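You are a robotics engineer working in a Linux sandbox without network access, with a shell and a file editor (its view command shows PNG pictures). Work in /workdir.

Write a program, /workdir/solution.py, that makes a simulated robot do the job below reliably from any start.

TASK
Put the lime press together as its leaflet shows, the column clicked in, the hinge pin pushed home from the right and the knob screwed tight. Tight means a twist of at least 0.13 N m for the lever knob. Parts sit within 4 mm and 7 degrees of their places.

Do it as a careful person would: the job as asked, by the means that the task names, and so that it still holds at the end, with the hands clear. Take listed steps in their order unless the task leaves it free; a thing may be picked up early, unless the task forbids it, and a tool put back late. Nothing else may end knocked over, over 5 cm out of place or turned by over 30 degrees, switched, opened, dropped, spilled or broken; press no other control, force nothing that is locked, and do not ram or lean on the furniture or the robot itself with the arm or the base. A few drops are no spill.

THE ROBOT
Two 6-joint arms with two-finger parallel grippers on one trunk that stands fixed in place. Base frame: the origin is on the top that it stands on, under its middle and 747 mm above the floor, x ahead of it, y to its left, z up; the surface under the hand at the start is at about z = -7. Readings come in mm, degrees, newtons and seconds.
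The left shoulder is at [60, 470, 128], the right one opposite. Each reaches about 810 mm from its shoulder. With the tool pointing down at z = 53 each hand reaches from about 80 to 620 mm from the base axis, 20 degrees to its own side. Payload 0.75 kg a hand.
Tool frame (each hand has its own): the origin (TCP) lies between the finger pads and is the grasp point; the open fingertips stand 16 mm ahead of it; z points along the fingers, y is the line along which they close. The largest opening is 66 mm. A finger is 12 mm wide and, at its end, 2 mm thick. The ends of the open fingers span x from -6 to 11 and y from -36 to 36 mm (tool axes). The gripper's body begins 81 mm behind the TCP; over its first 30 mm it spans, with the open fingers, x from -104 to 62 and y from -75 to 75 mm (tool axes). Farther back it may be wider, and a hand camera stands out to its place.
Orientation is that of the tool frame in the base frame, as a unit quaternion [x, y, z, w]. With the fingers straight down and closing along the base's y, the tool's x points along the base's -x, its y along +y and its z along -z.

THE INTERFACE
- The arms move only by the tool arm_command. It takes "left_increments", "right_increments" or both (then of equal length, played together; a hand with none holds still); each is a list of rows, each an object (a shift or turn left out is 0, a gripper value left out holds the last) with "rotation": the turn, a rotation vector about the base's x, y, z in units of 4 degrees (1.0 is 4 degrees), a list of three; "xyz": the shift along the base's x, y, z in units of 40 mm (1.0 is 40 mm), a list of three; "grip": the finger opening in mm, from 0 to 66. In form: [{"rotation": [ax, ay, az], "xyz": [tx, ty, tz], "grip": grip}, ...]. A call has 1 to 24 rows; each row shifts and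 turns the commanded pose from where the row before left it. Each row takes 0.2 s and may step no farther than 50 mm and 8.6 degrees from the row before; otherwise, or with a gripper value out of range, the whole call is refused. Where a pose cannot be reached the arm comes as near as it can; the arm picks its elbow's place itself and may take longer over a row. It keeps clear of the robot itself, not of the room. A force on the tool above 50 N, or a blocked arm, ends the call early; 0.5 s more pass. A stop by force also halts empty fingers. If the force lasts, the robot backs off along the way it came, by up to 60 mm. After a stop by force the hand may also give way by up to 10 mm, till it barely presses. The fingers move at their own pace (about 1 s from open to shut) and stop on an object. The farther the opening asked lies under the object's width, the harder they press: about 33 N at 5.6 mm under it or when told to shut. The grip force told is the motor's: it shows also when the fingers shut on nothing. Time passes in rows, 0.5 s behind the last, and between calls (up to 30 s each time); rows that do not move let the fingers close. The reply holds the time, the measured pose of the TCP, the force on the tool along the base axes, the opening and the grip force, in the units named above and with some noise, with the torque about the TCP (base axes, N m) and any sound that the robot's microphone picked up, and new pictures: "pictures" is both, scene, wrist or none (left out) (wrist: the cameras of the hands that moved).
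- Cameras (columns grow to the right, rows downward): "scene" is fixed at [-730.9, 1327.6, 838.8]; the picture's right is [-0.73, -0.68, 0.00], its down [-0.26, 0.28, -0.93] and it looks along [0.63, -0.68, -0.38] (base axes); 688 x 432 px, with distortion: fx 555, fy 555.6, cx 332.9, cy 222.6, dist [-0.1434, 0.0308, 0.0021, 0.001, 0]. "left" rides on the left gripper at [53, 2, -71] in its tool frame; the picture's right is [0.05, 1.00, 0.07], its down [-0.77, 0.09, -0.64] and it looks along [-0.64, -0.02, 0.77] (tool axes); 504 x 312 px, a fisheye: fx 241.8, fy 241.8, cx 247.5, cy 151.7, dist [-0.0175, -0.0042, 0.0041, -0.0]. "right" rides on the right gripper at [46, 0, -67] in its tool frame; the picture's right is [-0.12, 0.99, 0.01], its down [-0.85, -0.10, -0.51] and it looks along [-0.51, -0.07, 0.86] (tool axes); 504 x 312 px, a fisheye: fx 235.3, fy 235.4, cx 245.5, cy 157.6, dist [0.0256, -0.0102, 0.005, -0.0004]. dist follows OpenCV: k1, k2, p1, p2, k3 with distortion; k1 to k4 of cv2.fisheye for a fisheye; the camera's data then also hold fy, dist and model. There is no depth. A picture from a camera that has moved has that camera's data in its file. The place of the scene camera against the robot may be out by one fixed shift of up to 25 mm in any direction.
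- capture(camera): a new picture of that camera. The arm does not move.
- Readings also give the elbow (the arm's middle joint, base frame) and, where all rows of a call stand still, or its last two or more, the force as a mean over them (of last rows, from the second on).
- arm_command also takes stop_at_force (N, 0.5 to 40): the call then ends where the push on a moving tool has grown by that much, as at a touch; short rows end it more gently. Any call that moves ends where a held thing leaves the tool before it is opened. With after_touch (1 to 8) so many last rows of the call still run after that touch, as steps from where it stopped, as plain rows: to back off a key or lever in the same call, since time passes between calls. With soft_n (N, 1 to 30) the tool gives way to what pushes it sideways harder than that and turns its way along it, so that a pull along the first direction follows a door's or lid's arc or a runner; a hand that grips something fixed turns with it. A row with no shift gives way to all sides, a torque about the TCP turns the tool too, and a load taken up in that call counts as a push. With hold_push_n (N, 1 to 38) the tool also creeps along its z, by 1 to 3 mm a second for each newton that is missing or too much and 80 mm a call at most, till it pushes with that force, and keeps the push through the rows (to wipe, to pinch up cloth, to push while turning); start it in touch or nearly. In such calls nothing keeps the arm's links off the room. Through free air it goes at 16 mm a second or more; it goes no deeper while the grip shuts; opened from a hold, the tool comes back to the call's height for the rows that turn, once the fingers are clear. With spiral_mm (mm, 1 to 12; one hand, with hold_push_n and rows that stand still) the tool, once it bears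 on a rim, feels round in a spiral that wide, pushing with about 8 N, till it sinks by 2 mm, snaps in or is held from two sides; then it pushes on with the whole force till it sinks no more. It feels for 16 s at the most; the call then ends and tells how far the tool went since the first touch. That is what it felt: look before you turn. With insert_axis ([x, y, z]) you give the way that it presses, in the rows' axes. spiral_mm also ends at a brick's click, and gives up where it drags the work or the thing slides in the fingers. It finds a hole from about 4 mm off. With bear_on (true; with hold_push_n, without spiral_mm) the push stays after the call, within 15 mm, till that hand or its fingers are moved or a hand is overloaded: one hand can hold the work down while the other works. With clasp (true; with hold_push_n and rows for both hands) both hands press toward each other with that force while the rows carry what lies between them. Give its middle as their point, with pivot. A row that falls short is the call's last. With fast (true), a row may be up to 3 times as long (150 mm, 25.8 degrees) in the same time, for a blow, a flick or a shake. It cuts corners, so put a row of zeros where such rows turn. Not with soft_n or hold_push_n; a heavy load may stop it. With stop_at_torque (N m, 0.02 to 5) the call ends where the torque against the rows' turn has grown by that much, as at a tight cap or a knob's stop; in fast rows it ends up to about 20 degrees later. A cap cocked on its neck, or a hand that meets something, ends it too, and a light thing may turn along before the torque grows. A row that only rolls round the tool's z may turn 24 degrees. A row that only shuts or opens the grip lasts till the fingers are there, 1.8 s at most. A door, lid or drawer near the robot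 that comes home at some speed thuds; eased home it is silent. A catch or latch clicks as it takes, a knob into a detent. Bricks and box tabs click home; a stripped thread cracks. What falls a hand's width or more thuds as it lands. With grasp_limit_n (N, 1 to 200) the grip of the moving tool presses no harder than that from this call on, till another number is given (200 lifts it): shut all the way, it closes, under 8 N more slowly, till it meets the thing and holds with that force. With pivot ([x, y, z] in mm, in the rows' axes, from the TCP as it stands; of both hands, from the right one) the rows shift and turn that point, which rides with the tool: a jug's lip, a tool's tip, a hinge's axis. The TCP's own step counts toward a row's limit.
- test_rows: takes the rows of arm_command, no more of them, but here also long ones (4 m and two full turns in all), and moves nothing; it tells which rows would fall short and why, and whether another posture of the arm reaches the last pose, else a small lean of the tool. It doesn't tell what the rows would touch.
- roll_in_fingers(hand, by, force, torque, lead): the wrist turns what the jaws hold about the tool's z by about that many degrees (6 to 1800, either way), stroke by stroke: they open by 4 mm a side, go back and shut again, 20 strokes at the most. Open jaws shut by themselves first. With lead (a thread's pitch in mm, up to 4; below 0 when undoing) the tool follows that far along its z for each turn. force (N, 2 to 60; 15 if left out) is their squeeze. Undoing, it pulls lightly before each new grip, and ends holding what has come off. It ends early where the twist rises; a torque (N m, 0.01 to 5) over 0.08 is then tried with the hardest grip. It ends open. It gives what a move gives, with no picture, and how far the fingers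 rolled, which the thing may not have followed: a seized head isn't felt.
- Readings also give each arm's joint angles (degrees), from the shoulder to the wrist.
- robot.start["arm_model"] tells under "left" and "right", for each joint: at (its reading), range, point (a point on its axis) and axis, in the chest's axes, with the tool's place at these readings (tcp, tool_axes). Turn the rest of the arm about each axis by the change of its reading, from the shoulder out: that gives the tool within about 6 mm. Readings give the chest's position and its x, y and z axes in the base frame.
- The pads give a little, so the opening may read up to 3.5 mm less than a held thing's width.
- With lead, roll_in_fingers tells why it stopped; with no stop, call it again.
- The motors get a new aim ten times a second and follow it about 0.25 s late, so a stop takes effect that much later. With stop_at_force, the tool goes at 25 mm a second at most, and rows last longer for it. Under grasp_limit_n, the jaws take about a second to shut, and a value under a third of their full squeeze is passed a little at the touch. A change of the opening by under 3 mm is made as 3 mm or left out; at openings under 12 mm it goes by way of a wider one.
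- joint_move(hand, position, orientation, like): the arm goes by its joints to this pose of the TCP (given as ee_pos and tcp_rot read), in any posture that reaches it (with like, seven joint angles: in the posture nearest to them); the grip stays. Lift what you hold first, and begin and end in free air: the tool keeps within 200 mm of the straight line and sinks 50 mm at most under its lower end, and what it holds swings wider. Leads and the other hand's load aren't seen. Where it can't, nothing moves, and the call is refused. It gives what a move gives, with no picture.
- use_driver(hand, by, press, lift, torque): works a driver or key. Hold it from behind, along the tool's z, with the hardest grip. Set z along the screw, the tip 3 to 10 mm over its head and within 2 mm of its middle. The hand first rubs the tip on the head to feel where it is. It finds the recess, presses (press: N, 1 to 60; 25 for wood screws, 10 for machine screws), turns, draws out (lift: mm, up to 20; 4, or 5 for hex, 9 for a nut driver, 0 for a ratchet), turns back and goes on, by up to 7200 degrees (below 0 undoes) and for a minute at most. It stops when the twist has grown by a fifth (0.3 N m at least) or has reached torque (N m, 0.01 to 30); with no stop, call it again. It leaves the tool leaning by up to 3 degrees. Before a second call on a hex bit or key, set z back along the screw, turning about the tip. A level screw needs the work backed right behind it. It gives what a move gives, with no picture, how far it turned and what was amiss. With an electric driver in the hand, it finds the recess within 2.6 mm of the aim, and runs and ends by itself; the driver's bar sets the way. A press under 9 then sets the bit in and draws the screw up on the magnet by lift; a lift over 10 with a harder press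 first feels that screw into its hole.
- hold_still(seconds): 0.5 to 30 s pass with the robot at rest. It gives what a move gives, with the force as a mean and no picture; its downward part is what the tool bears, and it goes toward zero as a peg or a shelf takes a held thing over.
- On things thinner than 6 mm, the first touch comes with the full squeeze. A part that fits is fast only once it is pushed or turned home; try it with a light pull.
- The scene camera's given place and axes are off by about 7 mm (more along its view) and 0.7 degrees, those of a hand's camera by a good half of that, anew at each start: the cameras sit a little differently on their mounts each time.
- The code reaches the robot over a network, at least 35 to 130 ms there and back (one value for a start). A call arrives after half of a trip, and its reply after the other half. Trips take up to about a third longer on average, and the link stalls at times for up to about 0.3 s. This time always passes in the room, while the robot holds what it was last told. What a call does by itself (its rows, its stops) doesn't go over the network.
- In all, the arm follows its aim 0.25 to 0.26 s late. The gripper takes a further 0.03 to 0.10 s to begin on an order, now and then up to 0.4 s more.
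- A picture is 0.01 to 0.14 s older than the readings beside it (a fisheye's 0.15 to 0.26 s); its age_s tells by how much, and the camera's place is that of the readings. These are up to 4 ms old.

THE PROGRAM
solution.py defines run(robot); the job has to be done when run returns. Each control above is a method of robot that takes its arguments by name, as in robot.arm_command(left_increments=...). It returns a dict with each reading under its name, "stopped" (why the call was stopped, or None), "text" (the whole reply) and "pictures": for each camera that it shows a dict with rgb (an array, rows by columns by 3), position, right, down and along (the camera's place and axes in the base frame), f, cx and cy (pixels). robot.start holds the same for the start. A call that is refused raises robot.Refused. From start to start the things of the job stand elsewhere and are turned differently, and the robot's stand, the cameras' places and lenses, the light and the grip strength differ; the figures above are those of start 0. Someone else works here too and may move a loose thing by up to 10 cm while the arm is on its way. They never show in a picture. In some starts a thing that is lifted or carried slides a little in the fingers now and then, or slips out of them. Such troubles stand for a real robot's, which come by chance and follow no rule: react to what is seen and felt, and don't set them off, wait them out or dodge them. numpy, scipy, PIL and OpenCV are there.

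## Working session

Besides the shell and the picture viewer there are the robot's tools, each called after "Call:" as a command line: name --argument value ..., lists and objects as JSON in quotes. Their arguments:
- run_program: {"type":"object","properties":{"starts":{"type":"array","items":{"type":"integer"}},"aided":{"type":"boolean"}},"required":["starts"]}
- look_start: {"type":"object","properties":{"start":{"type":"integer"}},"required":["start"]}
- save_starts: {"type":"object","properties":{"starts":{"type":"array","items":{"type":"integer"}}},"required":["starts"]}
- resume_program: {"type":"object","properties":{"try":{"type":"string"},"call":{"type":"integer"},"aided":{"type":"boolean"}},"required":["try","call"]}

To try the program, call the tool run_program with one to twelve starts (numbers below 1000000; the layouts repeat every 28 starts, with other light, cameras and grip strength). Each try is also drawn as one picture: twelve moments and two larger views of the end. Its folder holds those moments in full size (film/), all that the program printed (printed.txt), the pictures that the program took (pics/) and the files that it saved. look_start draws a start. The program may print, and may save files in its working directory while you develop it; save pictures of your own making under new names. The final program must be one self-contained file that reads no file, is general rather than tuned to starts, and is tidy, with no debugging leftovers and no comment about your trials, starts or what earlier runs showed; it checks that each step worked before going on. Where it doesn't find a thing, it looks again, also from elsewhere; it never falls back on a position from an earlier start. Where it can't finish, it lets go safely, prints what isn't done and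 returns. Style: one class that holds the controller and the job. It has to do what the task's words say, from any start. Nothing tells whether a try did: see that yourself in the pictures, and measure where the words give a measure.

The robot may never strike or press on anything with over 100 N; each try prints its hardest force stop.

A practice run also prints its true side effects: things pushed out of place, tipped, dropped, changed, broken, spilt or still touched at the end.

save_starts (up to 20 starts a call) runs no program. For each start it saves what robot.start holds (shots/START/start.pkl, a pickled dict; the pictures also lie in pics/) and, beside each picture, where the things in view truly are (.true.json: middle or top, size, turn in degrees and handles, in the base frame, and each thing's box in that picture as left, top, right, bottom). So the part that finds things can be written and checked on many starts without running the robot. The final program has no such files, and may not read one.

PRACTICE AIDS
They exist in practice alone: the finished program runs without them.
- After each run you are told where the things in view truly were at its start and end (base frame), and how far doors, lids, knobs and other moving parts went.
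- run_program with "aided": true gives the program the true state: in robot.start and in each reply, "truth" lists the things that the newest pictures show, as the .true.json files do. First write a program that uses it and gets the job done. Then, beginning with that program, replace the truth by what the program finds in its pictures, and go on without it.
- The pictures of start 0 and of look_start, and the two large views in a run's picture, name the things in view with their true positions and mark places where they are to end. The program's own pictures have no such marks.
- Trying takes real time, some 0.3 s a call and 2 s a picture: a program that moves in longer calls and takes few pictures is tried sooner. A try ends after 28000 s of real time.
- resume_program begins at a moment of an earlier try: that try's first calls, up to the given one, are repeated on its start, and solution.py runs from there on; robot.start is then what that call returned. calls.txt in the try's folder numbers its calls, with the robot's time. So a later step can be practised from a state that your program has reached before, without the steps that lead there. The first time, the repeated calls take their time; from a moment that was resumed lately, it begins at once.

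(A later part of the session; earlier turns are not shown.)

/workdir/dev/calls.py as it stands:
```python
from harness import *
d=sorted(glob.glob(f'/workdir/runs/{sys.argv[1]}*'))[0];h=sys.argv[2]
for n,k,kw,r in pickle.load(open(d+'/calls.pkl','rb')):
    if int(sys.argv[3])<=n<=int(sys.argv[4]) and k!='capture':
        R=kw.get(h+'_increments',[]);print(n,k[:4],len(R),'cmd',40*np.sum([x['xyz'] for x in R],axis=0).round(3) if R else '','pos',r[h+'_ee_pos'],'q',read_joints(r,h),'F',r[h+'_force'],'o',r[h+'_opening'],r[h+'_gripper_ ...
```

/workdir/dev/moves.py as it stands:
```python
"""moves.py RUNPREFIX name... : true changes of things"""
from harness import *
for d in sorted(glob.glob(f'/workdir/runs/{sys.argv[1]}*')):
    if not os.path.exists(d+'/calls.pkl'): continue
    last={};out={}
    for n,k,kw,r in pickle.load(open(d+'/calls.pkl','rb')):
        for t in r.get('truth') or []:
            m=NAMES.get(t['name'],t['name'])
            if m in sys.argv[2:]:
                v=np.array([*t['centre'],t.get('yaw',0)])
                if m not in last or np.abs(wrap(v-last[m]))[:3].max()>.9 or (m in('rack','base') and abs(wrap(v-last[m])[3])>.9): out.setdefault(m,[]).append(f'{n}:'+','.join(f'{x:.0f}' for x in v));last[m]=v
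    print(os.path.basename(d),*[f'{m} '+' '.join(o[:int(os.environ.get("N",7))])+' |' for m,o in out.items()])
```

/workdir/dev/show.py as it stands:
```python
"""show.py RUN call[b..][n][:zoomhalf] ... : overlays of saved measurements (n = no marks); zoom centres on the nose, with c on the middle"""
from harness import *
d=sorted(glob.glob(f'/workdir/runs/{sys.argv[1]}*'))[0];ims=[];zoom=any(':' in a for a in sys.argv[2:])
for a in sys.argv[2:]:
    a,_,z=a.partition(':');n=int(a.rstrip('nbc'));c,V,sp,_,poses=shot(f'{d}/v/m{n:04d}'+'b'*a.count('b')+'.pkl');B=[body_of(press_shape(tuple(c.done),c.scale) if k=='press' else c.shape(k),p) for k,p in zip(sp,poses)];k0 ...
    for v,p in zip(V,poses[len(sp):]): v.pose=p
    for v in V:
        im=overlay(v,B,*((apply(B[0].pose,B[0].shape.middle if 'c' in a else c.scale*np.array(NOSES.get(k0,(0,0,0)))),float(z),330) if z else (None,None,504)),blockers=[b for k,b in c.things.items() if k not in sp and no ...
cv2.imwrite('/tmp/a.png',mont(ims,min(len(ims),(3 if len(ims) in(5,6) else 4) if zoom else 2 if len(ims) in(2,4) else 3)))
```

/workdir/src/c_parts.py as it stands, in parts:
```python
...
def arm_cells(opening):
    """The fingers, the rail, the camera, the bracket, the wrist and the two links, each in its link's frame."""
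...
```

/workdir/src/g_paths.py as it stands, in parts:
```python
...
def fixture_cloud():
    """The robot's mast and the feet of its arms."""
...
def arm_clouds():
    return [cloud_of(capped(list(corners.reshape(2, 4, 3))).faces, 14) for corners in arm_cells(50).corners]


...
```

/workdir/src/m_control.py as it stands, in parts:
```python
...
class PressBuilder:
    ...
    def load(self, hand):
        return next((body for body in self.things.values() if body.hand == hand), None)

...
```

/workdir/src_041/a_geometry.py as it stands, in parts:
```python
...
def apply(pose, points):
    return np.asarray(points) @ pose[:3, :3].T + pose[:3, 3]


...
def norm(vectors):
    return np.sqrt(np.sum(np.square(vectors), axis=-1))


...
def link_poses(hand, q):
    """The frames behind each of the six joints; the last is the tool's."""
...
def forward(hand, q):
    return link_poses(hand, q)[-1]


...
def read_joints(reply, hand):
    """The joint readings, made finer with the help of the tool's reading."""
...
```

```bash
cd /workdir/dev && ./lg 059_start30 380 575; echo; ./lg 059_start41 258 330
```

```text
380 m1 press s0.62/614 [-.5 -.1 -.3 .2 0 .1]
380 m1 holder s0.63/394 [0 -.2 -.8 .9 -.1 .4]
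380 ## fitted holder 380
380 # grasp funnel right c1.8 [2 -29 48 0 175 0]
384 m2 funnel s0.57/231 [0 1.4 -1.4 -5 -2.1 -2.2]
390 adv .8 n5 [.4 .5 -.8] r0.3 F [0 1 2]
391 grip .4 31.0
394 m7 funnel s0.47/210 [-.1 -.3 1.2 .3 3.7 0]
395 STOPPED stopped in row 5 (right hand): the held thing left the tool; the commanded pose is now the measured one
395 !! Trying again, as the right arm was stopped: stopped in row 5 (right hand): the held thing left the tool; the commanded pose is now the measured one.
398 m7NO funnel s0.20/150 [-7.7 1 -6.2 -.4 -23.6 0]
401 adv .7 n3 [-1.2 -.4 -.6] r0.2 F [0 1 2]
407 adv -.5 n6 [.9 .3 .5] r0.2 F [0 -3 1]
413 m3NO funnel s0.12/228 [-5.5 -.3 .8 -.2 -.5 -.1]
413 !! Trying again, as the funnel hasn't stayed where it was put.
423 m1 press s0.62/819 [.3 -1 -.6 .1 .1 -.3]
448 m1 funnel s0.74/199 [-.2 .8 .2 -.2 -.1 -.6]
448 # grasp funnel left c8.7 [-5 29 47 0 135 0]
452 m1 funnel s0.62/174 [.8 -1.2 -.4 -.3 .5 1.1]
459 adv .4 n6 [-.2 .3 -.5] r0.3 F [0 -1 2]
460 grip 2.0 33.3
463 m1 funnel s0.62/177 [-1.1 .1 -1.4 .7 -.1 -.5]
464 STOPPED stopped in row 24 (left hand): the held thing left the tool; the commanded pose is now the measured one
464 !! Trying again, as the left arm was stopped: stopped in row 24 (left hand): the held thing left the tool; the commanded pose is now the measured one.
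466 m7 funnel s0.42/162 [-1.2 -.7 -.1 -.5 9.1 .6]
470 adv .8 n4 [.6 -.3 -.7] r0.1 F [-1 3 2]
476 adv -.1 n6 [-.4 -1.4 -.1] r0.4 F [-1 3 2]
482 m3NO funnel s0.30/156 [-3 4.4 12.2 -.8 -1 -.1]
482 !! Trying again, as the funnel hasn't stayed where it was put.
492 m1 press s0.61/855 [-.1 .2 .1 0 .1 .1]
517 m1 funnel s0.67/324 [-.4 .1 -.3 -.5 -.6 -1]
517 # grasp funnel right c2.4 [-1 0 45 0 160 0]
520 m2 funnel s0.57/240 [0 .7 -1 -.6 -.3 .7]
527 adv -.8 n6 [-.3 .7 .5] r0.2 F [0 5 1]
528 grip 59.6 33.0
531 m7 funnel s0.56/280 [.2 .1 -.1 0 -.3 0]
535 m1 funnel s0.66/282 [.2 .1 -.8 -.2 -.3 .1]
540 m2 press s0.58/583 [-.7 1.1 .7 0 -.2 .2]
543 adv .7 n2 [.3 1.4 -.7] r0.1 F [1 1 2]
551 m1 funnel s0.62/394 [0 0 0 0 -.1 0]
551 m funnel s0.63/393 [0 0 -.1 0 0 0] press s0.62/941 [-.3 -.2 -.4 0 0 .1]
551 m funnel s0.63/394 [0 0 0 0 0 0] holder s0.57/335 [0 -.2 -.3 .6 0 .2]
556 adv -.3 n5 [-1 .7 .4] r0.2 F [0 1 2]
565 adv 5.5 n9 [.8 .3 -5.5] r0.2 F [-4 -3 4]
573 m1 press s0.64/628 [.3 0 -.1 0 -.1 -.1]
573 m4 funnel s0.57/324 [-.7 -.4 -.7 .9 .5 -.2]
573 ## fitted funnel 573
573 # grasp cone right c2.4 [0 0 21 0 165 0]

258 m1 press s0.63/421 [-.4 -.7 .2 0 0 .2]
258 m1 cup s0.68/251 [-.6 -.2 .4 .1 .3 0]
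258 ## fitted cup 258
258 # grasp holder right c2.8 [5 0 26 -166 0 69]
262 m1 holder s0.68/171 [1 0 1.1 -.2 .2 -.2]
268 adv -.3 n5 [-.1 .3 .3] r0.2 F [-5 -3 2]
269 grip 28.1 33.2
270 STOPPED stopped in row 4 (right hand): the held thing left the tool; the commanded pose is now the measured one
270 !! Trying again, as the holder has slipped out of the fingers.
280 m1 press s0.63/597 [-.4 -1.1 -1.6 0 -.2 -.6]
305 m1 holder s0.72/475 [0 .2 .5 -.2 0 0]
305 # grasp holder right c1.6 [5 0 26 -166 0 69]
309 m1 holder s0.69/212 [.5 .2 .2 0 -.1 -.1]
315 adv .1 n5 [.6 -.4 .5] r0.3 F [-4 -1 2]
316 grip 28.1 32.1
319 m1 holder s0.64/283 [.3 1.1 -.8 -.4 .3 -.4]
323 m1 holder s0.63/281 [.1 0 .1 0 .2 0]
328 m2 press s0.55/207 [.3 .8 -.4 0 -.1 .1]
330 adv .5 n1 [.1 .4 -.6] r0.3 F [6 7 2]
```

```bash
cd /workdir/runs && grep -H -B3 "left the tool;" */log.txt | grep -E "STOPPED|grasp|grip " | sed 's/log.txt//;s/; the commanded.*//' | cut -c1-130 | grep STOPPED; grep -H "slipped out" */log.txt | cut -c1-120 | wc -l
```

```text
057_start28/:633 STOPPED stopped in row 3 (right hand): the held thing left the tool
058_start28/:637 STOPPED stopped in row 4 (right hand): the held thing left the tool
059_start28/:815 STOPPED stopped in row 3 (right hand): the held thing left the tool
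059_start30/:395 STOPPED stopped in row 5 (right hand): the held thing left the tool
059_start30/:464 STOPPED stopped in row 24 (left hand): the held thing left the tool
059_start41/:270 STOPPED stopped in row 4 (right hand): the held thing left the tool
6
```

```bash
cd /workdir/dev && N=30 python moves.py 059_start30 funnel; python calls.py 059_start30 right 390 398; python calls.py 059_start30 left 459 467; python show.py 059_start30 384 394 463 466; grep -h "# grasp funnel" ../runs/0{41,45,59}*/log.txt | awk '{print $5,$6,$7,$8,$9,$10,$11}' | tr '\n' '|'
```

```text
059_start30 funnel 5:212,-43,11,-8 394:211,-43,45,-9 398:254,-30,9,-13 463:253,-27,43,-13 466:220,-56,11,-25 482:219,-43,9,-6 531:218,-47,42,-5 535:361,-88,132,-66 545:357,-88,119,-65 571:356,-86,81,-65 816:356,-86,82,-65 |
390 arm_ 1 cmd [ 0.96 -0.24 -4.4 ] pos [234.9, -44.8, 42.9] q [68.92 24.57 91.97 -3.41 59.95  1.22] F [0.0, 0.6, 1.9] o 10.4 0.1 
391 arm_ 3 cmd [0. 0. 0.] pos [234.9, -44.8, 42.7] q [68.91 24.58 92.   -3.37 59.89  1.31] F [0.2, 0.4, 4.4] o 0.4 31.0 
392 arm_ 3 cmd [ 0.32  2.28 51.76] pos [234.1, -46.0, 77.3] q [68.86 22.29 88.49 -2.95 66.72  0.75] F [0.4, 1.1, -4.7] o 0.0 30.3 
393 hold 0 cmd  pos [234.1, -45.9, 78.1] q [68.86 22.27 88.36 -2.95 66.89  0.75] F [0.1, 0.5, -3.8] o 0.0 30.4 
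395 arm_ 20 cmd [147.12 -38.56  78.32] pos [270.9, -75.1, 193.0] q [ 61.87  10.71  83.48   0.08  75.97 -13.21] F [-0.6, 0.1, 0.0] o 0.0 22.5 stopped in row 5 (right hand): the held thing left the tool; the commanded pose is now the measured one
396 arm_ 12 cmd [ -34.12    7.68 -106.72] pos [236.6, -67.5, 89.2] q [ 66.93  12.9  101.19  -1.69  54.21   4.81] F [1.3, 2.1, 1.6] o 0.0 22.5 
397 hold 0 cmd  pos [236.6, -67.5, 89.2] q [ 66.93  12.9  101.19  -1.69  54.21   4.81] F [2.2, 2.4, 1.0] o 0.0 22.1 
459 arm_ 1 cmd [ 2.2  -1.24  0.44] pos [265.6, 1.5, 24.9] q [-63.81  28.09  91.85  -9.3   43.63 -56.64] F [0.0, -1.1, 1.5] o 11.2 0.1 
460 arm_ 3 cmd [0. 0. 0.] pos [265.9, 1.5, 24.9] q [-63.85  28.09  91.86  -9.07  43.54 -57.  ] F [-0.3, 0.7, 2.5] o 2.0 33.3 
461 arm_ 4 cmd [ 0.36  0.12 51.6 ] pos [265.2, 4.7, 58.0] q [-63.79  25.27  89.26  -8.01  50.21 -58.21] F [-0.4, -0.8, -3.5] o 2.0 32.9 
462 hold 0 cmd  pos [265.3, 4.7, 58.2] q [-63.78  25.28  89.22  -8.01  50.25 -58.21] F [-0.3, -1.3, -4.5] o 2.0 32.6 
464 arm_ 24 cmd [-49.64 -38.64   9.08] pos [222.2, -36.3, 88.7] q [-84.79  23.75  96.34  55.81  44.4  -88.49] F [0.4, 2.7, -0.5] o 0.0 25.0 stopped in row 24 (left hand): the held thing left the tool; the commanded pose is now the measured one
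465 hold 0 cmd  pos [222.2, -36.3, 88.7] q [-84.79  23.75  96.34  55.81  44.4  -88.49] F [-0.3, 2.7, 0.3] o 0.0 24.2 
467 arm_ 3 cmd [ -3.72   0.28 -17.44] pos [219.2, -38.5, 77.1] q [ -87.38   25.87  100.94   74.41   44.92 -107.52] F [0.7, -0.8, 2.2] o 0.0 24.2 
left c2.0 [ 2. -28. 46. 0.|left c3.9 [ 2. -28. 47. 0.|right c3.0 [ -1. 0. 46. 0.|right c2.8 [ -1. 0. 44. 0.|right c2.0 [ 1. 0. 42. 0.|right c2.7 [ -1. 0. 46. 0.|left c2.5 [ -0. -30. 49. 0.|right c1.8 [ 2. -29. 48. 0.|left c3.2 [ -1. 0. 44. 0.|left c3.9 [ -2. -29. 47. 0.|right c4.3 [ -3. 0. 45. 0.|right c2.1 [ 2. -27. 45. 0.|left c4.1 [ 2. -28. 47. 0.|left c6.2 [ -4. 29. 47. 0.|right c2.7 [ -1. 0. 46. 0.|left c3.3 [ -0. -30. 49. 0.|right c1.8 [ 2. -29. 48. 0.|left c8.7 [ -5. 29. 47. 0.|right c2.4 [ -1. 0. 45. 0.|left c3.3 [ -1. 0. 44. 0.|left c3.9 [ -2. -29. 47. 0.|left c4.5 [ 5. -29. 46. -0.|right c2.1 [ 2. -27. 45. 0.|left c5.8 [ -4. -28. 47. 0.|left c6.4 [ -4. 29. 47. 0.|left c2.8 [ 2. -27. 46. 0.|right c2.1 [ 2. 26. 44. 0.|left c4.3 [ -2. 28. 46. 0.|right c4.0 [ -3. 0. 42. 0.|
```

View /tmp/a.png

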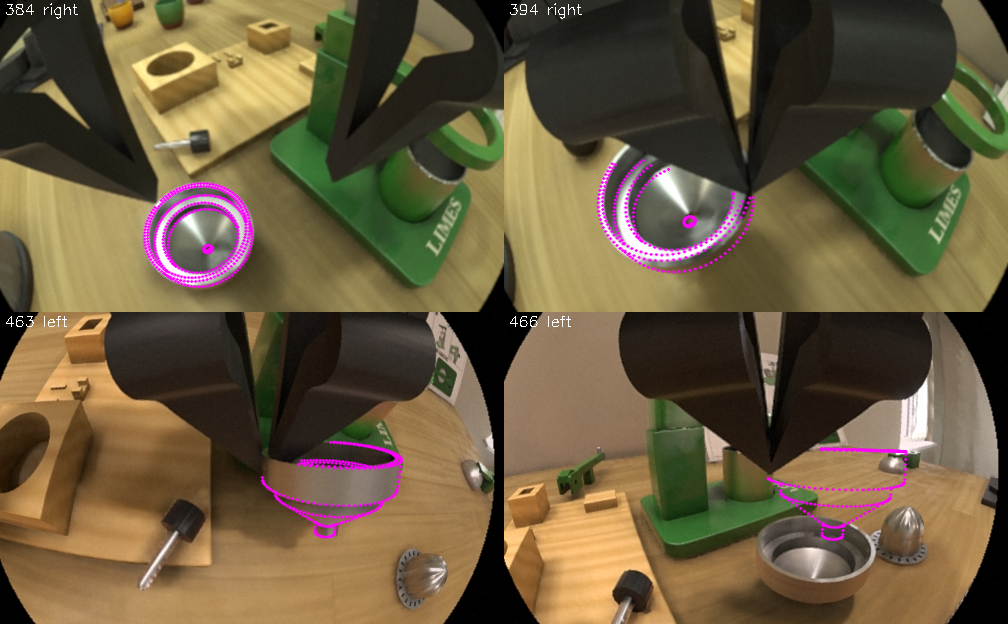

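```bash
cd /workdir/runs && for f in 0{41,45,59}*/log.txt; do awk -v f=${f%/log.txt} '/# grasp funnel/{w=($0 ~ /2[6-9]\. |30\. /)} w&&/ grip /{g=$3;getline;print f,g,$0;w=0}' $f; done | sed 's/  */ /g'; cd ../dev; ./lg 059_start31 341 470; python show.py 059_start31 345 398 450
```

```text
041_start29 0.4 368 m6 funnel s0.62/183 [ 1.2 0.9 -0.4 -0.1 1.4 -0.2]
041_start34 2.1 386 m7 funnel s0.59/196 [ 0.4 -2. 1.7 0.3 0.9 -0. ]
045_start28 1.8 326 m7 funnel s0.59/203 [-1.2 -1.4 1.3 0.2 0.7 -0.2]
045_start30 0.4 441 m7 funnel s0.41/208 [ 0.1 -0.3 2.5 0.3 2.3 -0.2]
045_start31 1.9 376 m7 funnel s0.51/171 [ 0.3 -0.4 -0.1 -0.1 0.3 0.1]
045_start33 1.8 346 m7 funnel s0.45/203 [ 1.8 0.7 2.6 -0.1 -10. 0.1]
045_start34 1.1 373 m6 funnel s0.61/186 [-0.7 0.4 0.4 0.4 1.1 -0.2]
045_start35 0.5 328 m1 funnel s0.68/196 [ 0.3 0.5 0.3 0.1 0.4 -0.4]
059_start28 1.8 467 m7 funnel s0.59/210 [ 0.1 -1.4 1.4 0.3 0.6 0.2]
059_start30 0.4 394 m7 funnel s0.47/210 [-0.1 -0.3 1.2 0.3 3.7 0. ]
059_start30 2.0 463 m1 funnel s0.62/177 [-1.1 0.1 -1.4 0.7 -0.1 -0.5]
059_start31 1.9 456 m1 funnel s0.64/195 [ 0. 0.2 -1.2 0.1 -1.9 -0.2]
059_start33 1.8 357 m7 funnel s0.50/196 [-0.1 -0.1 0.3 0.2 2.3 -0.1]
059_start34 2.1 345 m1 funnel s0.65/188 [-0.5 0.8 0.2 -0.8 0.4 0.1]
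059_start35 1.8 373 m1 funnel s0.61/189 [-1.6 1.7 -0.4 0.7 -0.2 -0.8]
059_start36 0.8 348 m7 funnel s0.60/193 [ 0.8 -0.5 1.1 0.2 0.1 0.2]
059_start38 1.6 341 m7 funnel s0.55/223 [ 0.5 0.8 0.8 -0.1 -0.6 -0.4]
059_start41 1.9 437 m1 funnel s0.62/210 [-1.7 -0.1 0.5 0.4 -0.1 -0.1]
341 m1 press s0.73/450 [.5 .6 1.2 0 -.1 -.6]
341 m4 holder s0.57/349 [-.5 .7 -.3 .2 -.5 .2]
341 ## fitted holder 341
341 # grasp funnel left c3.3 [-1 0 44 0 160 0]
346 m2 funnel s0.50/222 [-.8 -.8 -2.7 1.1 .1 .1]
352 adv 22.9 n5 [-2 -12.7 -19.1] r0.7 F [0 1 3]
356 !! Trying again, as the fingers have missed the funnel.
366 m1 press s0.64/785 [.2 -1.2 -.9 -.1 -.1 .4]
391 m2 funnel s0.58/371 [.5 -.2 0 .2 .1 .4]
391 # grasp funnel left c3.9 [-2 -29 47 0 155 0]
394 m2 funnel s0.48/199 [-.8 .1 -1.4 -.3 -.2 -2.7]
404 adv 5.9 n9 [-.2 -2.6 -5.3] r0.2 F [1 0 2]
408 !! Trying again, as the fingers have missed the funnel.
418 m1 press s0.63/789 [.1 .2 -.2 -.1 -.1 0]
443 m2 funnel s0.58/374 [.2 .2 -.3 .2 .1 .3]
443 # grasp funnel left c4.5 [5 -29 46 0 -165 0]
446 m1 funnel s0.64/228 [.2 .3 -.3 -.1 -.4 -.7]
452 adv .2 n5 [.2 -1.1 .7] r0.4 F [-3 3 1]
453 grip 1.9 30.8
456 m1 funnel s0.64/195 [0 .2 -1.2 .1 -1.9 -.2]
460 m1 funnel s0.66/193 [.1 .1 .1 0 -.7 0]
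465 m2 press s0.58/534 [-1.6 .6 .5 .1 -.1 .4]
468 adv -.6 n2 [0 .7 .6] r0.1 F [1 -6 0]Traceback (most recent call last):
  File "/workdir/dev/show.py", line 5, in <module>
    a,_,z=a.partition(':');n=int(a.rstrip('nbc'));c,V,sp,_,poses=shot(f'{d}/v/m{n:04d}'+'b'*a.count('b')+'.pkl');B=[body_of(press_shape(tuple(c.done),c.scale) if k=='press' else c.shape(k),p) for k,p in zip(sp,poses)];k0=list(sp)[0]
                                                                 ~~~~^^^^^^^^^^^^^^^^^^^^^^^^^^^^^^^^^^^^^^^^^^^
  File "/workdir/dev/harness.py", line 88, in shot
    st,V,spreads,a,poses=pickle.load(open(path,'rb'));c=Dev(None,st);return c,[view(v,c.errors) for v in V],spreads,a,poses
                                     ~~~~^^^^^^^^^^^
FileNotFoundError: [Errno 2] No such file or directory: '/workdir/runs/059_start31/v/m0345.pkl'
```

```bash
cd /workdir/dev; python show.py 059_start31 346 394 446 456; python calls.py 059_start31 left 347 353;python calls.py 059_start31 left 397 405; N=12 python moves.py 059_start31 funnel
```

```text
347 arm_ 3 cmd [0. 0. 0.] pos [149.7, 262.2, 78.3] q [ -48.6   -31.49  154.39  -32.94   40.23 -144.93] F [2.8, -0.7, 0.2] o 65.7 0.1 
348 arm_ 2 cmd [ -2.68  -2.6  -15.72] pos [147.6, 259.5, 63.9] q [ -50.28  -28.3   155.53  -34.51   36.42 -144.32] F [1.1, 1.2, 2.3] o 65.7 0.1 
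349 arm_ 2 cmd [ 0.12 -6.28 -9.88] pos [147.1, 253.5, 54.7] q [ -52.23  -25.59  156.04  -36.39   32.52 -143.7 ] F [0.1, 0.0, 2.9] o 65.7 0.1 
350 arm_ 2 cmd [  0.48  -5.08 -10.64] pos [148.3, 250.3, 47.5] q [ -52.76  -23.17  156.12  -38.32   30.43 -141.63] F [0.2, 1.1, 3.0] o 65.7 0.0 
351 arm_ 2 cmd [ -0.44  -4.36 -10.8 ] pos [148.2, 250.2, 47.2] q [ -52.78  -23.08  156.11  -38.39   30.4  -141.6 ] F [0.8, 0.3, 3.4] o 65.7 0.1 
352 arm_ 2 cmd [  0.04  -2.32 -11.68] pos [148.2, 250.2, 47.2] q [ -52.78  -23.08  156.11  -38.39   30.4  -141.6 ] F [0.4, 1.1, 2.7] o 65.7 0.0 
353 arm_ 3 cmd [ 1.84 11.48 25.56] pos [146.2, 264.4, 66.7] q [ -48.68  -29.3   155.38  -34.27   39.19 -144.49] F [-0.3, -1.0, -3.8] o 65.7 0.0 
397 arm_ 2 cmd [ -0.12  -5.76 -10.64] pos [175.3, 258.2, 45.9] q [ -45.17  -18.75  151.79  -35.03   36.09 -129.54] F [1.2, 0.3, 2.6] o 11.0 0.2 
398 arm_ 2 cmd [ -1.    -5.2  -10.72] pos [174.2, 252.3, 35.5] q [ -47.21  -16.08  152.23  -36.84   32.31 -128.33] F [0.0, 0.7, 3.4] o 11.0 0.0 
399 arm_ 1 cmd [-0.32 -2.64 -7.52] pos [174.3, 251.4, 31.2] q [ -47.4   -14.99  152.47  -38.11   31.19 -127.31] F [0.9, 0.0, 2.7] o 11.0 0.2 
400 arm_ 1 cmd [-0.28 -1.76 -4.64] pos [173.9, 251.0, 30.7] q [ -47.6   -14.88  152.49  -38.19   31.   -127.3 ] F [0.6, 0.7, 3.0] o 11.0 0.1 
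401 arm_ 1 cmd [-0.04 -1.28 -4.36] pos [173.9, 251.0, 30.7] q [ -47.6   -14.88  152.49  -38.19   31.   -127.3 ] F [0.0, 1.1, 2.6] o 11.0 0.0 
402 arm_ 1 cmd [ 0.   -1.04 -4.44] pos [173.9, 251.0, 30.7] q [ -47.6   -14.88  152.49  -38.19   31.   -127.3 ] F [0.9, 0.9, 3.1] o 11.0 0.0 
403 arm_ 1 cmd [ 0.04 -0.8  -4.56] pos [173.9, 251.0, 30.7] q [ -47.6   -14.88  152.49  -38.19   31.   -127.3 ] F [0.0, 0.4, 2.3] o 11.0 0.1 
404 arm_ 1 cmd [ 0.04 -0.52 -4.64] pos [173.9, 251.0, 30.7] q [ -47.6   -14.88  152.49  -38.19   31.   -127.3 ] F [1.3, 0.3, 2.4] o 11.0 0.1 
405 arm_ 3 cmd [ 1.24  6.88 25.88] pos [171.4, 261.1, 49.6] q [ -45.41  -20.09  151.73  -33.32   37.83 -130.82] F [0.4, -0.2, -4.1] o 11.0 0.0 
059_start31 funnel 5:148,222,11,-25 456:146,221,52,-25 460:191,-46,130,174 470:186,-45,117,174 494:186,-45,82,173 637:187,-45,82,173 718:186,-45,82,173 781:186,-45,83,173 866:186,-45,82,173 925:186,-46,82,173 941:187,-49,82,171 993:187,-49,83,171 |
```

View /tmp/a.png

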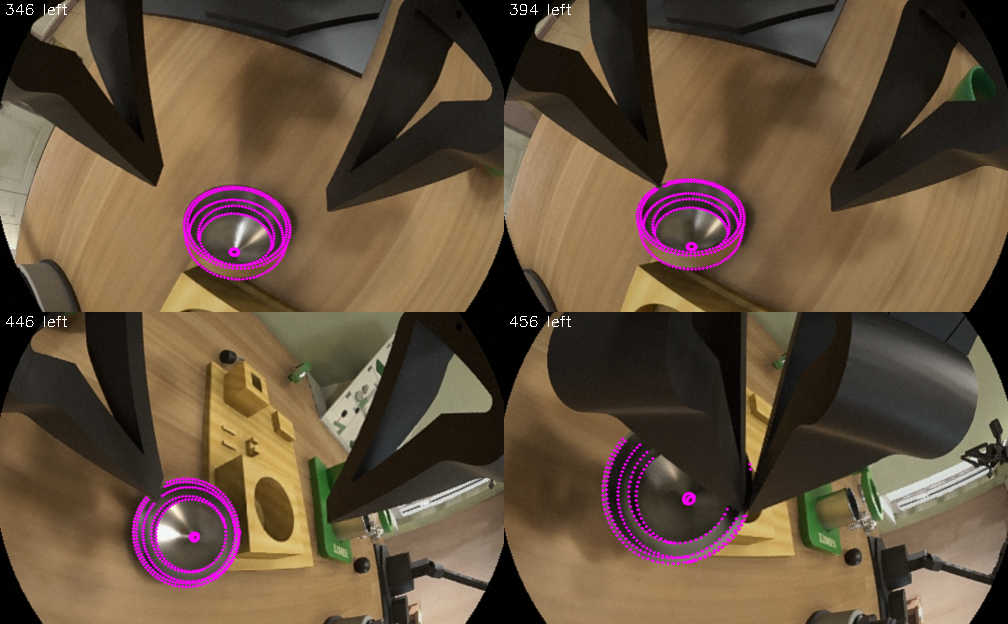

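```bash
cd /workdir; sed -n 1,80p src/g_paths.py; sed -n '/^# -.*kinem/,/^# -.*camer/p' src/a_geometry.py | head -90
```

```text
# ---------------------------------------------------------------- room to move

FAR = 40.0
FINGER_BONUS = 8.0
# The robot by itself keeps these points of a hand well away from the arm's foot.
KNUCKLES, FOOT_GUARD = np.linspace((0, -34, -28), (0, 34, -28), 5), 114.0


@functools.cache
def fixture_cloud():
    """The robot's mast and the feet of its arms."""
    mast = [lathe([(0, 0), (55, 0), (55, 50), (40, 100), (0, 100)], 16),
            moved(shift(z=100) @ turn("y", -15), block(-20, 20, -25, 25, 0, 400))]
    foot = [block(-200, 105, -105, 105, 0, 12), lathe([(0, 12), (72, 12), (72, 70), (0, 70)], 16)]
    feet = [moved(shift(*SHOULDER[hand][:2]), solid) for hand in HANDS for solid in foot]
    return cloud_of(shape_of(mast + feet).faces, 14)


@functools.cache
def arm_clouds():
    return [cloud_of(capped(list(corners.reshape(2, 4, 3))).faces, 14) for corners in arm_cells(50).corners]


@functools.cache
def hand_shape(opening):
    return shape_of([capped(list(corners.reshape(2, 4, 3)), trust=0) for corners in arm_cells(opening).corners[:10]])


def arm_cloud(hand, q):
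    links = link_poses(hand, q)
    return np.concatenate([apply(links[k], cloud) for k, cloud in zip(arm_cells(50).links, arm_clouds())])


def gaps(cells, frames, cloud, floor):
    """How far each cell, placed in its frame, stays from the cloud and the floor."""
    axes, origins = frames[:, :3, :3].transpose(0, 2, 1), frames[:, None, :3, 3]
    corners, normals = cells.corners @ axes + origins, cells.planes[..., :3] @ axes
    offsets = cells.planes[..., 3] - dot(normals, origins)
    low, high = corners.min(axis=1) - FAR, corners.max(axis=1) + FAR
    result = np.minimum(low[:, 2] + FAR - floor, FAR)
    result[10:] = FAR
    for group in np.split(np.arange(len(corners)), [k for k in (6, 10) if k < len(corners)]):
        inside = (cloud > low[group].min(axis=0)[:, None]) & (cloud < high[group].max(axis=0)[:, None])
        distance = normals[group] @ cloud[:, inside.all(axis=0)] + offsets[group, :, None]
        result[group] = np.minimum(result[group], distance.max(axis=1).min(axis=1, initial=FAR))
    return result


def arm_room(hand, q, opening, cloud, floor):
    """The arm's least distance from anything.  The fingers may come closer than the rest, except to its own foot."""
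    cells, links = arm_cells(round(opening)), np.array(link_poses(hand, q))
    room = gaps(cells, links[cells.links], cloud, floor)
    from_foot = np.abs(apply(links[-1], KNUCKLES) - SHOULDER[hand] * (1, 1, 0)) - (22, 23, 31)
    return min(room[:6].min() + FINGER_BONUS, room[6:].min(), norm(np.maximum(from_foot, 0)).min() - FOOT_GUARD)


def part_room(shape, pose, cloud, floor=-np.inf):
    return gaps(shape.cells, pose[None], cloud, floor).min()


def joint_distance(a, b):
    """Roughly how far the hand travels between two postures."""
    return norm((a - b) * (8, 7, 6, 3.5, 3.5, 2))


def steerable(q):
    return q[4] > 12 and q[2] > 20 and wrist_radius(q) > 90 and np.minimum(q - JOINT_LOW, JOINT_HIGH - q).min() > 3


def raised(hand, q, height):
    """The posture with the tool higher, and drawn toward the shoulder as far as that takes."""
    tool = forward(hand, q)
    inward = -turn("z", q[0])[:2, 0]
    options = (joints_for(hand, shift(*inward * back, height) @ tool, 3) for back in range(0, 240, 20))
    return next((option for option in options if option is not None and steerable(option)), q)


def find_route(hand, start, goal, room, margin):
```

```bash
cd /workdir/dev; cat > t30.py <<'E'
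from harness import *
def info(h,q,op):
    links=np.array(link_poses(h,q));T=links[-1]
    ff=np.abs(apply(T,KNUCKLES)-SHOULDER[h]*(1,1,0))-(22,23,31)
    cl=arm_clouds();L=arm_cells(50).links
    P=[apply(links[k],c) for k,c in zip(L,cl)]
    from scipy.spatial import cKDTree
    t=cKDTree(P[11]);t2=cKDTree(P[10]);t3=cKDTree(fixture_cloud())
    return f'guard {norm(np.maximum(ff,0)).min()-114:.0f} up',[int(t.query(p)[0].min()) for p in P[6:10]],'fore',[int(t2.query(p)[0].min()) for p in P[6:9]],'foot',[int(t3.query(p)[0].min()) for p in P[:10:2]+P[7:10:2]],'axis',[int(norm(p[:,:2]-SHOULDER[h][:2]).min()) for p in P[6:10]]
if __name__=='__main__':
  for q in ([-52.78,-23.08,156.11,-38.39,30.4,-141.6],[-47.6,-14.88,152.49,-38.19,31.,-127.3]): print(*info('left',np.array(q),60))
  print(JOINT_LOW,JOINT_HIGH)
  for d in sorted(glob.glob('/workdir/runs/0*/calls.pkl')):
    C=pickle.load(open(d,'rb'));prev=None;lastn=-9
    for n,k,kw,r in C:
        for h in HANDS:
            R=kw.get(h+'_increments')
            if R and prev is not None and h+'_joint angles' in r:
                cmd=40*np.sum([x.get('xyz',[0,0,0]) for x in R],axis=0);q=read_joints(r,h)
                if norm(cmd)>3.5 and np.abs(q-read_joints(prev,h)).max()<0.015 and norm(r[h+'_force'])<5:
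                    if n-lastn>6: print(d[14:26],n,h[0],q.round(),int(r[h+'_opening']),*info(h,q,60))
                    lastn=n
        if 'left_joint angles' in r: prev=r
E
python t30.py | head -40
```

```text
guard 83 up [135, 194, 41, 108] fore [81, 100, 42] foot [122, 121, 126, 91, 22, 147, 107] axis [166, 223, 69, 115]
guard 93 up [137, 206, 62, 113] fore [80, 98, 42] foot [109, 108, 116, 103, 34, 146, 115] axis [177, 237, 85, 132]
[-175. -104.    2. -175. -105. -175.] [175.  70. 178. 175. 126. 175.]
025_start11/ 805 l [-53.  21.  67. -13.  68. 130.] 16 guard 400 up [266, 331, 219, 208] fore [70, 85, 31] foot [326, 326, 337, 331, 249, 376, 336] axis [431, 510, 408, 405]
040_start6/c 661 r [ 51. -18. 145. -20.  76. 145.] 40 guard -0 up [66, 136, 75, 99] fore [69, 85, 30] foot [77, 113, 126, 78, 114, 98, 119] axis [87, 159, 114, 119]
040_start6/c 887 r [ -40.   -8.  145.   21.   69. -150.] 40 guard -4 up [77, 154, 72, 107] fore [70, 88, 31] foot [32, 43, 57, 58, 97, 77, 101] axis [101, 171, 122, 133]
041_start34/ 198 l [-58.   7. 104. -20.  35.  26.] 13 guard 348 up [320, 320, 331, 231] fore [79, 94, 53] foot [274, 286, 290, 199, 268, 239, 239] axis [397, 380, 423, 327]
041_start39/ 459 r [58. 16. 93. -0. 54. -1.] 35 guard 343 up [320, 302, 334, 237] fore [73, 90, 55] foot [231, 225, 227, 213, 284, 254, 249] axis [424, 392, 466, 386]
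041_start42/ 422 r [ 51.  15.  73.  17.  55. -25.] 30 guard 447 up [296, 308, 314, 216] fore [73, 87, 44] foot [327, 319, 321, 305, 373, 345, 335] axis [451, 445, 479, 381]
045_start28/ 65 r [58. 26. 85. -1. 70. 45.] 37 guard 297 up [263, 282, 302, 214] fore [70, 84, 33] foot [226, 218, 227, 220, 291, 206, 236] axis [391, 402, 466, 408]
045_start31/ 106 r [ 65.  26.  86.  -2.  69. -14.] 42 guard 311 up [287, 275, 319, 226] fore [70, 86, 44] foot [168, 165, 167, 154, 207, 209, 192] axis [418, 391, 481, 419]
045_start32/ 1119 r [ 45.   1. 133.  -2.  42.  47.] 31 guard 122 up [185, 202, 247, 173] fore [77, 91, 42] foot [158, 160, 168, 114, 180, 114, 146] axis [215, 229, 287, 223]
045_start34/ 650 r [ 61.  31.  58.  14.  78. -39.] 29 guard 414 up [239, 260, 286, 208] fore [69, 83, 32] foot [229, 230, 238, 230, 283, 272, 270] axis [463, 468, 524, 447]
045_start34/ 1353 l [-52.   7.  92. -17.  50. 111.] 16 guard 349 up [293, 354, 282, 223] fore [74, 89, 37] foot [318, 320, 329, 288, 224, 349, 304] axis [375, 442, 387, 335]
045_start35/ 645 r [ 56.  22.  71.  15.  71. -31.] 30 guard 391 up [263, 277, 300, 212] fore [70, 84, 36] foot [255, 254, 262, 253, 313, 293, 292] axis [437, 431, 493, 411]
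045_start35/ 1504 r [ 53.  20.  68.  13.  71. -24.] 28 guard 413 up [267, 273, 303, 214] fore [70, 85, 39] foot [295, 291, 296, 282, 349, 322, 318] axis [445, 433, 493, 406]
053_start35/ 792 l [-52.  27.  57. -18.  76. 131.] 16 guard 417 up [247, 318, 200, 206] fore [69, 84, 30] foot [336, 340, 352, 340, 266, 386, 352] axis [451, 531, 425, 430]
053_start35/ 972 l [-52.  25.  60. -17.  75. 129.] 16 guard 410 up [248, 319, 206, 206] fore [69, 84, 31] foot [333, 338, 349, 336, 261, 383, 348] axis [442, 522, 422, 422]
053_start35/ 1544 l [-56.  21.  63.  -4.  74. 113.] 16 guard 397 up [246, 312, 233, 208] fore [69, 83, 31] foot [336, 336, 345, 324, 242, 378, 327] axis [422, 497, 429, 404]
053_start35/ 1645 l [-56.  21.  63.  -3.  75. 114.] 16 guard 395 up [244, 311, 232, 208] fore [69, 83, 30] foot [335, 336, 344, 326, 242, 379, 327] axis [419, 495, 426, 403]
053_start35/ 2045 l [-54.  18.  71.  -9.  66. 115.] 16 guard 391 up [267, 329, 244, 209] fore [71, 85, 32] foot [333, 333, 343, 317, 242, 373, 326] axis [418, 492, 421, 392]
053_start35/ 2717 l [-54.  17.  72.  -8.  66. 112.] 16 guard 385 up [269, 329, 250, 210] fore [71, 85, 33] foot [334, 335, 345, 315, 241, 372, 324] axis [411, 485, 421, 387]
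053_start35/ 3845 l [-54.   7.  94. -13.  40. 112.] 16 guard 366 up [311, 364, 293, 229] fore [77, 92, 39] foot [327, 326, 333, 289, 224, 355, 304] axis [388, 451, 394, 334]
054_start35/ 815 l [-53.  27.  58. -16.  74. 131.] 16 guard 416 up [249, 320, 203, 206] fore [69, 84, 30] foot [326, 330, 341, 332, 254, 377, 341] axis [449, 529, 424, 427]
058_start28/ 581 r [ 42.  25.  96. -21.  48.  62.] 18 guard 308 up [291, 324, 311, 224] fore [75, 89, 37] foot [338, 332, 335, 266, 341, 271, 283] axis [385, 404, 448, 377]
059_start31/ 173 l [-84.  33.  70.  46.  70. -90.] 13 guard 396 up [246, 307, 265, 217] fore [71, 84, 31] foot [183, 166, 170, 157, 187, 122, 98] axis [450, 499, 500, 452]
059_start31/ 302 r [ 82.  19.  82. -46.  87. 102.] 29 guard 317 up [216, 290, 237, 219] fore [69, 83, 30] foot [214, 201, 206, 176, 204, 152, 114] axis [371, 428, 421, 401]
059_start31/ 352 l [ -53.  -23.  156.  -38.   30. -142.] 65 guard 83 up [135, 194, 41, 108] fore [81, 100, 42] foot [122, 121, 126, 91, 22, 147, 107] axis [166, 223, 69, 115]
059_start31/ 401 l [ -48.  -15.  152.  -38.   31. -127.] 11 guard 93 up [137, 206, 62, 113] fore [80, 98, 42] foot [108, 108, 116, 103, 34, 146, 115] axis [177, 237, 85, 132]
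059_start35/ 350 r [ 51.  17.  99.  46.  38. -65.] 29 guard 360 up [309, 338, 316, 228] fore [78, 92, 40] foot [229, 226, 230, 219, 279, 263, 261] axis [410, 418, 448, 356]
059_start35/ 865 r [ 85.  28.  88. -73.  81. -64.] 0 guard 342 up [224, 257, 281, 216] fore [69, 83, 30] foot [215, 197, 191, 163, 75, 216, 77] axis [398, 458, 441, 416]
059_start36/ 129 l [-62.  32.  77.   4.  72.  23.] 35 guard 334 up [276, 273, 308, 218] fore [70, 85, 39] foot [276, 281, 283, 184, 237, 242, 221] axis [437, 423, 507, 444]
059_start38/ 642 r [ 53.  10.  80.  18.  86. -81.] 16 guard 309 up [228, 285, 262, 220] fore [69, 83, 30] foot [244, 252, 263, 256, 223, 316, 282] axis [340, 391, 398, 362]
059_start41/ 741 l [-88.  34.  50.  46.  78. -71.] 14 guard 454 up [222, 277, 262, 208] fore [69, 83, 30] foot [207, 189, 187, 161, 184, 137, 92] axis [470, 513, 517, 459]
```

```bash
cd /workdir/dev; cat > t31.py <<'E'
from harness import *
def g(h,q,p):
    ff=np.abs(apply(forward(h,q),np.array(p,float))-SHOULDER[h]*(1,1,0))-(22,23,31);return norm(np.maximum(ff,0))
Q=np.array([[-52.78,-23.08,156.11,-38.39,30.4,-141.6],[-47.6,-14.88,152.49,-38.19,31.,-127.3]])
PP=[(-100,0,-115),(-100,0,-90),(-80,0,-115),(-60,0,-115),(-100,0,-140),(-100,20,-115),(-100,-20,-115),(-117,0,-140)]
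for p in PP: print(p,[round(g('left',q,p)) for q in Q],[apply(forward('left',q),np.array(p,float)).round() for q in Q])
A=[]
for d in sorted(glob.glob('/workdir/runs/0[2-9]*/calls.pkl')):
    for n,k,kw,r in pickle.load(open(d,'rb')):
        for h in HANDS:
            if kw.get(h+'_increments'): q=read_joints(r,h);A.append((g(h,q,PP[0]),d[14:26],n,h,q.round()))
for a in sorted(A,key=lambda a:a[0])[:22]: print(*a)
E
python t31.py
```

```text
(-100, 0, -115) [103, 110] [array([102., 382., 108.]), array([143., 384.,  97.])]
(-100, 0, -90) [97, 104] [array([101., 370.,  86.]), array([142., 374.,  75.])]
(-80, 0, -115) [121, 128] [array([112., 367., 116.]), array([150., 367., 105.])]
(-60, 0, -115) [140, 147] [array([122., 351., 124.]), array([157., 350., 112.])]
(-100, 0, -140) [115, 120] [array([103., 394., 130.]), array([144., 395., 120.])]
(-100, 20, -115) [111, 107] [array([ 85., 373., 114.]), array([124., 378., 101.])]
(-100, -20, -115) [99, 116] [array([119., 390., 103.]), array([161., 391.,  93.])]
(-117, 0, -140) [102, 106] [array([ 94., 407., 124.]), array([138., 409., 114.])]
103.0676343732951 059_start31/ 351 left [ -53.  -23.  156.  -38.   30. -142.]
103.0676343732951 059_start31/ 352 left [ -53.  -23.  156.  -38.   30. -142.]
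103.11507796932608 059_start31/ 350 left [ -53.  -23.  156.  -38.   30. -142.]
104.27905036573682 045_start31/ 324 left [ -50.  -22.  156.  -42.   33. -137.]
104.87032295236135 045_start31/ 323 left [ -50.  -23.  156.  -42.   33. -137.]
105.99455043614121 059_start31/ 349 left [ -52.  -26.  156.  -36.   33. -144.]
107.26101656363909 045_start31/ 325 left [ -49.  -24.  155.  -39.   36. -140.]
107.88249463273118 045_start31/ 326 left [ -49.  -25.  155.  -39.   36. -140.]
109.47696164750639 059_start31/ 400 left [ -48.  -15.  152.  -38.   31. -127.]
109.47696164750639 059_start31/ 401 left [ -48.  -15.  152.  -38.   31. -127.]
109.47696164750639 059_start31/ 402 left [ -48.  -15.  152.  -38.   31. -127.]
109.47696164750639 059_start31/ 403 left [ -48.  -15.  152.  -38.   31. -127.]
109.47696164750639 059_start31/ 404 left [ -48.  -15.  152.  -38.   31. -127.]
109.69604629322691 059_start31/ 399 left [ -47.  -15.  152.  -38.   31. -127.]
110.65695743072177 059_start31/ 348 left [ -50.  -28.  156.  -35.   36. -144.]
110.79826792501152 045_start31/ 372 left [ -50.  -14.  153.  -37.   28. -127.]
110.92318465886518 045_start31/ 371 left [ -50.  -14.  153.  -36.   28. -127.]
111.23808206709687 045_start31/ 373 left [ -50.  -14.  153.  -37.   28. -126.]
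111.96163166472034 059_start31/ 398 left [ -47.  -16.  152.  -37.   32. -128.]
112.0153634609518 045_start31/ 370 left [ -49.  -15.  153.  -36.   29. -127.]
112.47330028715375 045_start31/ 322 left [ -50.  -29.  155.  -34.   37. -146.]
112.51412473662769 045_start31/ 319 left [ -50.  -29.  155.  -34.   37. -146.]
```

```bash
cd /workdir/dev; N=14 python moves.py 059_start28 base lever; python calls.py 059_start28 right 64 93 | cut -c1-150 | sed 's/  */ /g' | awk 'NR%2'; ./lg 059_start28 197 300
```

```text
059_start28 base 5:247,-92,38,-75 104:219,-60,38,-76 143:187,-44,38,-47 167:248,-69,38,-47 450:249,-69,38,-47 651:248,-69,38,-47 | lever 5:638,182,18,17 749:634,184,46,16 753:478,-55,63,0 768:475,-55,19,0 822:477,-60,3,92 |
64 arm_ 1 cmd [-0.16 0.04 -1.88] pos [304.4, -81.3, 61.7] q [58.21 26. 85.53 -0.91 69.88 44.72] F [0.4, 0.2, 2.8] o 45.0 0.1 
66 arm_ 1 cmd [-4.52 5.56 2.36] pos [304.3, -80.3, 61.7] q [58.21 26.02 85.51 -0.72 69.72 44.63] F [-1.4, -5.5, 0.4] o 37.7 33.0 
68 arm_ 1 cmd [-4.52 3.92 -0. ] pos [304.3, -80.3, 61.7] q [58.32 26.29 85.08 -1.01 70.29 44.94] F [0.4, -10.8, 2.5] o 37.7 33.0 
70 arm_ 1 cmd [-4.4 4.28 0.04] pos [304.4, -80.3, 61.6] q [58.53 26.49 84.77 -1.54 70.7 45.51] F [3.6, -11.7, 5.6] o 37.7 32.9 
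72 arm_ 1 cmd [-4.68 3.84 0.08] pos [304.4, -80.3, 61.6] q [58.65 26.56 84.68 -1.82 70.82 45.81] F [1.5, -20.5, 4.0] o 37.7 33.1 
74 arm_ 1 cmd [-4.84 3.6 0.12] pos [304.4, -80.3, 61.7] q [58.72 26.67 84.48 -1.98 71.09 46.19] F [3.5, -28.4, 9.8] o 37.7 33.3 
76 arm_ 1 cmd [-5.2 3.12 0.36] pos [304.3, -79.5, 60.9] q [58.8 26.72 84.54 -2.03 70.79 46.19] F [5.8, -26.2, 8.2] o 37.7 33.4 
78 arm_ 1 cmd [-6.4 -0.2 8.48] pos [291.7, -65.1, 59.0] q [60.88 27.15 84.19 -1.63 69.48 47.48] F [16.7, -2.5, -7.5] o 37.7 33.5 
80 arm_ 1 cmd [ 7. -3.52 -8.36] pos [257.6, -46.6, 59.9] q [64.9 27.13 84. 0.19 69.56 48.23] F [4.5, -5.4, -6.7] o 38.2 32.5 
82 arm_ 1 cmd [ 5.56 -2.32 -0.08] pos [257.5, -46.4, 60.0] q [64.91 27.34 83.64 0.22 70. 48.23] F [0.4, -4.6, -5.5] o 38.2 33.2 
84 arm_ 1 cmd [ 5.44 -2.48 0.12] pos [257.5, -46.3, 60.1] q [64.8 27.6 83.19 0.51 70.59 48.13] F [-3.2, -6.1, -6.0] o 38.2 32.8 
86 arm_ 1 cmd [ 5.4 -2.56 0.2 ] pos [257.8, -46.4, 60.1] q [64.64 27.66 83.09 0.8 70.7 48.12] F [-5.9, -3.3, -5.7] o 38.2 33.4 
88 arm_ 1 cmd [ 5.36 -2.68 0.2 ] pos [258.6, -46.8, 60.2] q [64.41 27.71 82.99 1.11 70.87 48.29] F [-5.6, 3.1, -1.8] o 38.2 33.3 
90 arm_ 1 cmd [ 5.28 -2.84 0.2 ] pos [258.7, -46.8, 60.1] q [64.32 27.73 82.98 1.29 70.87 48.33] F [-9.4, 5.0, 0.6] o 38.2 33.4 
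92 arm_ 1 cmd [ 5.2 -2.96 0.4 ] pos [269.6, -51.3, 60.1] q [62.8 27.78 82.89 1.51 70.77 49.62] F [-10.1, 6.6, -2.1] o 37.7 32.6 
197 m2NO press s0.18/386 [23.7 9.6 1.1 0 0 3.9]
222 m1 base s0.68/417 [.8 .4 .4 0 .5 .1]
247 m1 column s0.63/317 [-.1 -.7 -2.9 0 0 -.3]
247 # grasp column right c0.5 [-4 0 103 0 145 0]
251 m1 column s0.69/129 [1.8 -1.2 .6 0 .2 -11.9]
257 adv .8 n5 [.1 -1.3 -1.9] r0.4 F [-1 -2 2]
258 grip 14.0 32.9
262 m1 column s0.80/92 [-1.6 0 .9 .1 -.5 .2]
265 m1 column s0.79/92 [-.2 0 -.1 0 0 0]
270 m1 press s0.71/134 [-.5 -1.4 .4 0 -.1 .3]
274 adv -1.1 n3 [-.2 0 1.1] r0.1 F [-2 -5 -3]
282 m1 column s0.77/289 [3.1 0 3.7 0 -.4 0]
282 m column s0.77/288 [1.7 0 2.7 0 .1 0] press s0.73/242 [0 1.1 .9 0 -.1 0]
282 m column s0.77/294 [.2 0 .2 0 -.1 0] base s0.73/243 [.1 .2 -.3 0 -.3 -.2]
287 adv -2.0 n5 [.1 .8 2] r0.1 F [3 4 1]
290 adv -1.2 n3 [-.1 0 1.2] r0.2 F [-1 -1 0]
299 adv 4.5 n9 [.1 -1.1 -4.5] r0.5 F [-1 -4 5]
```

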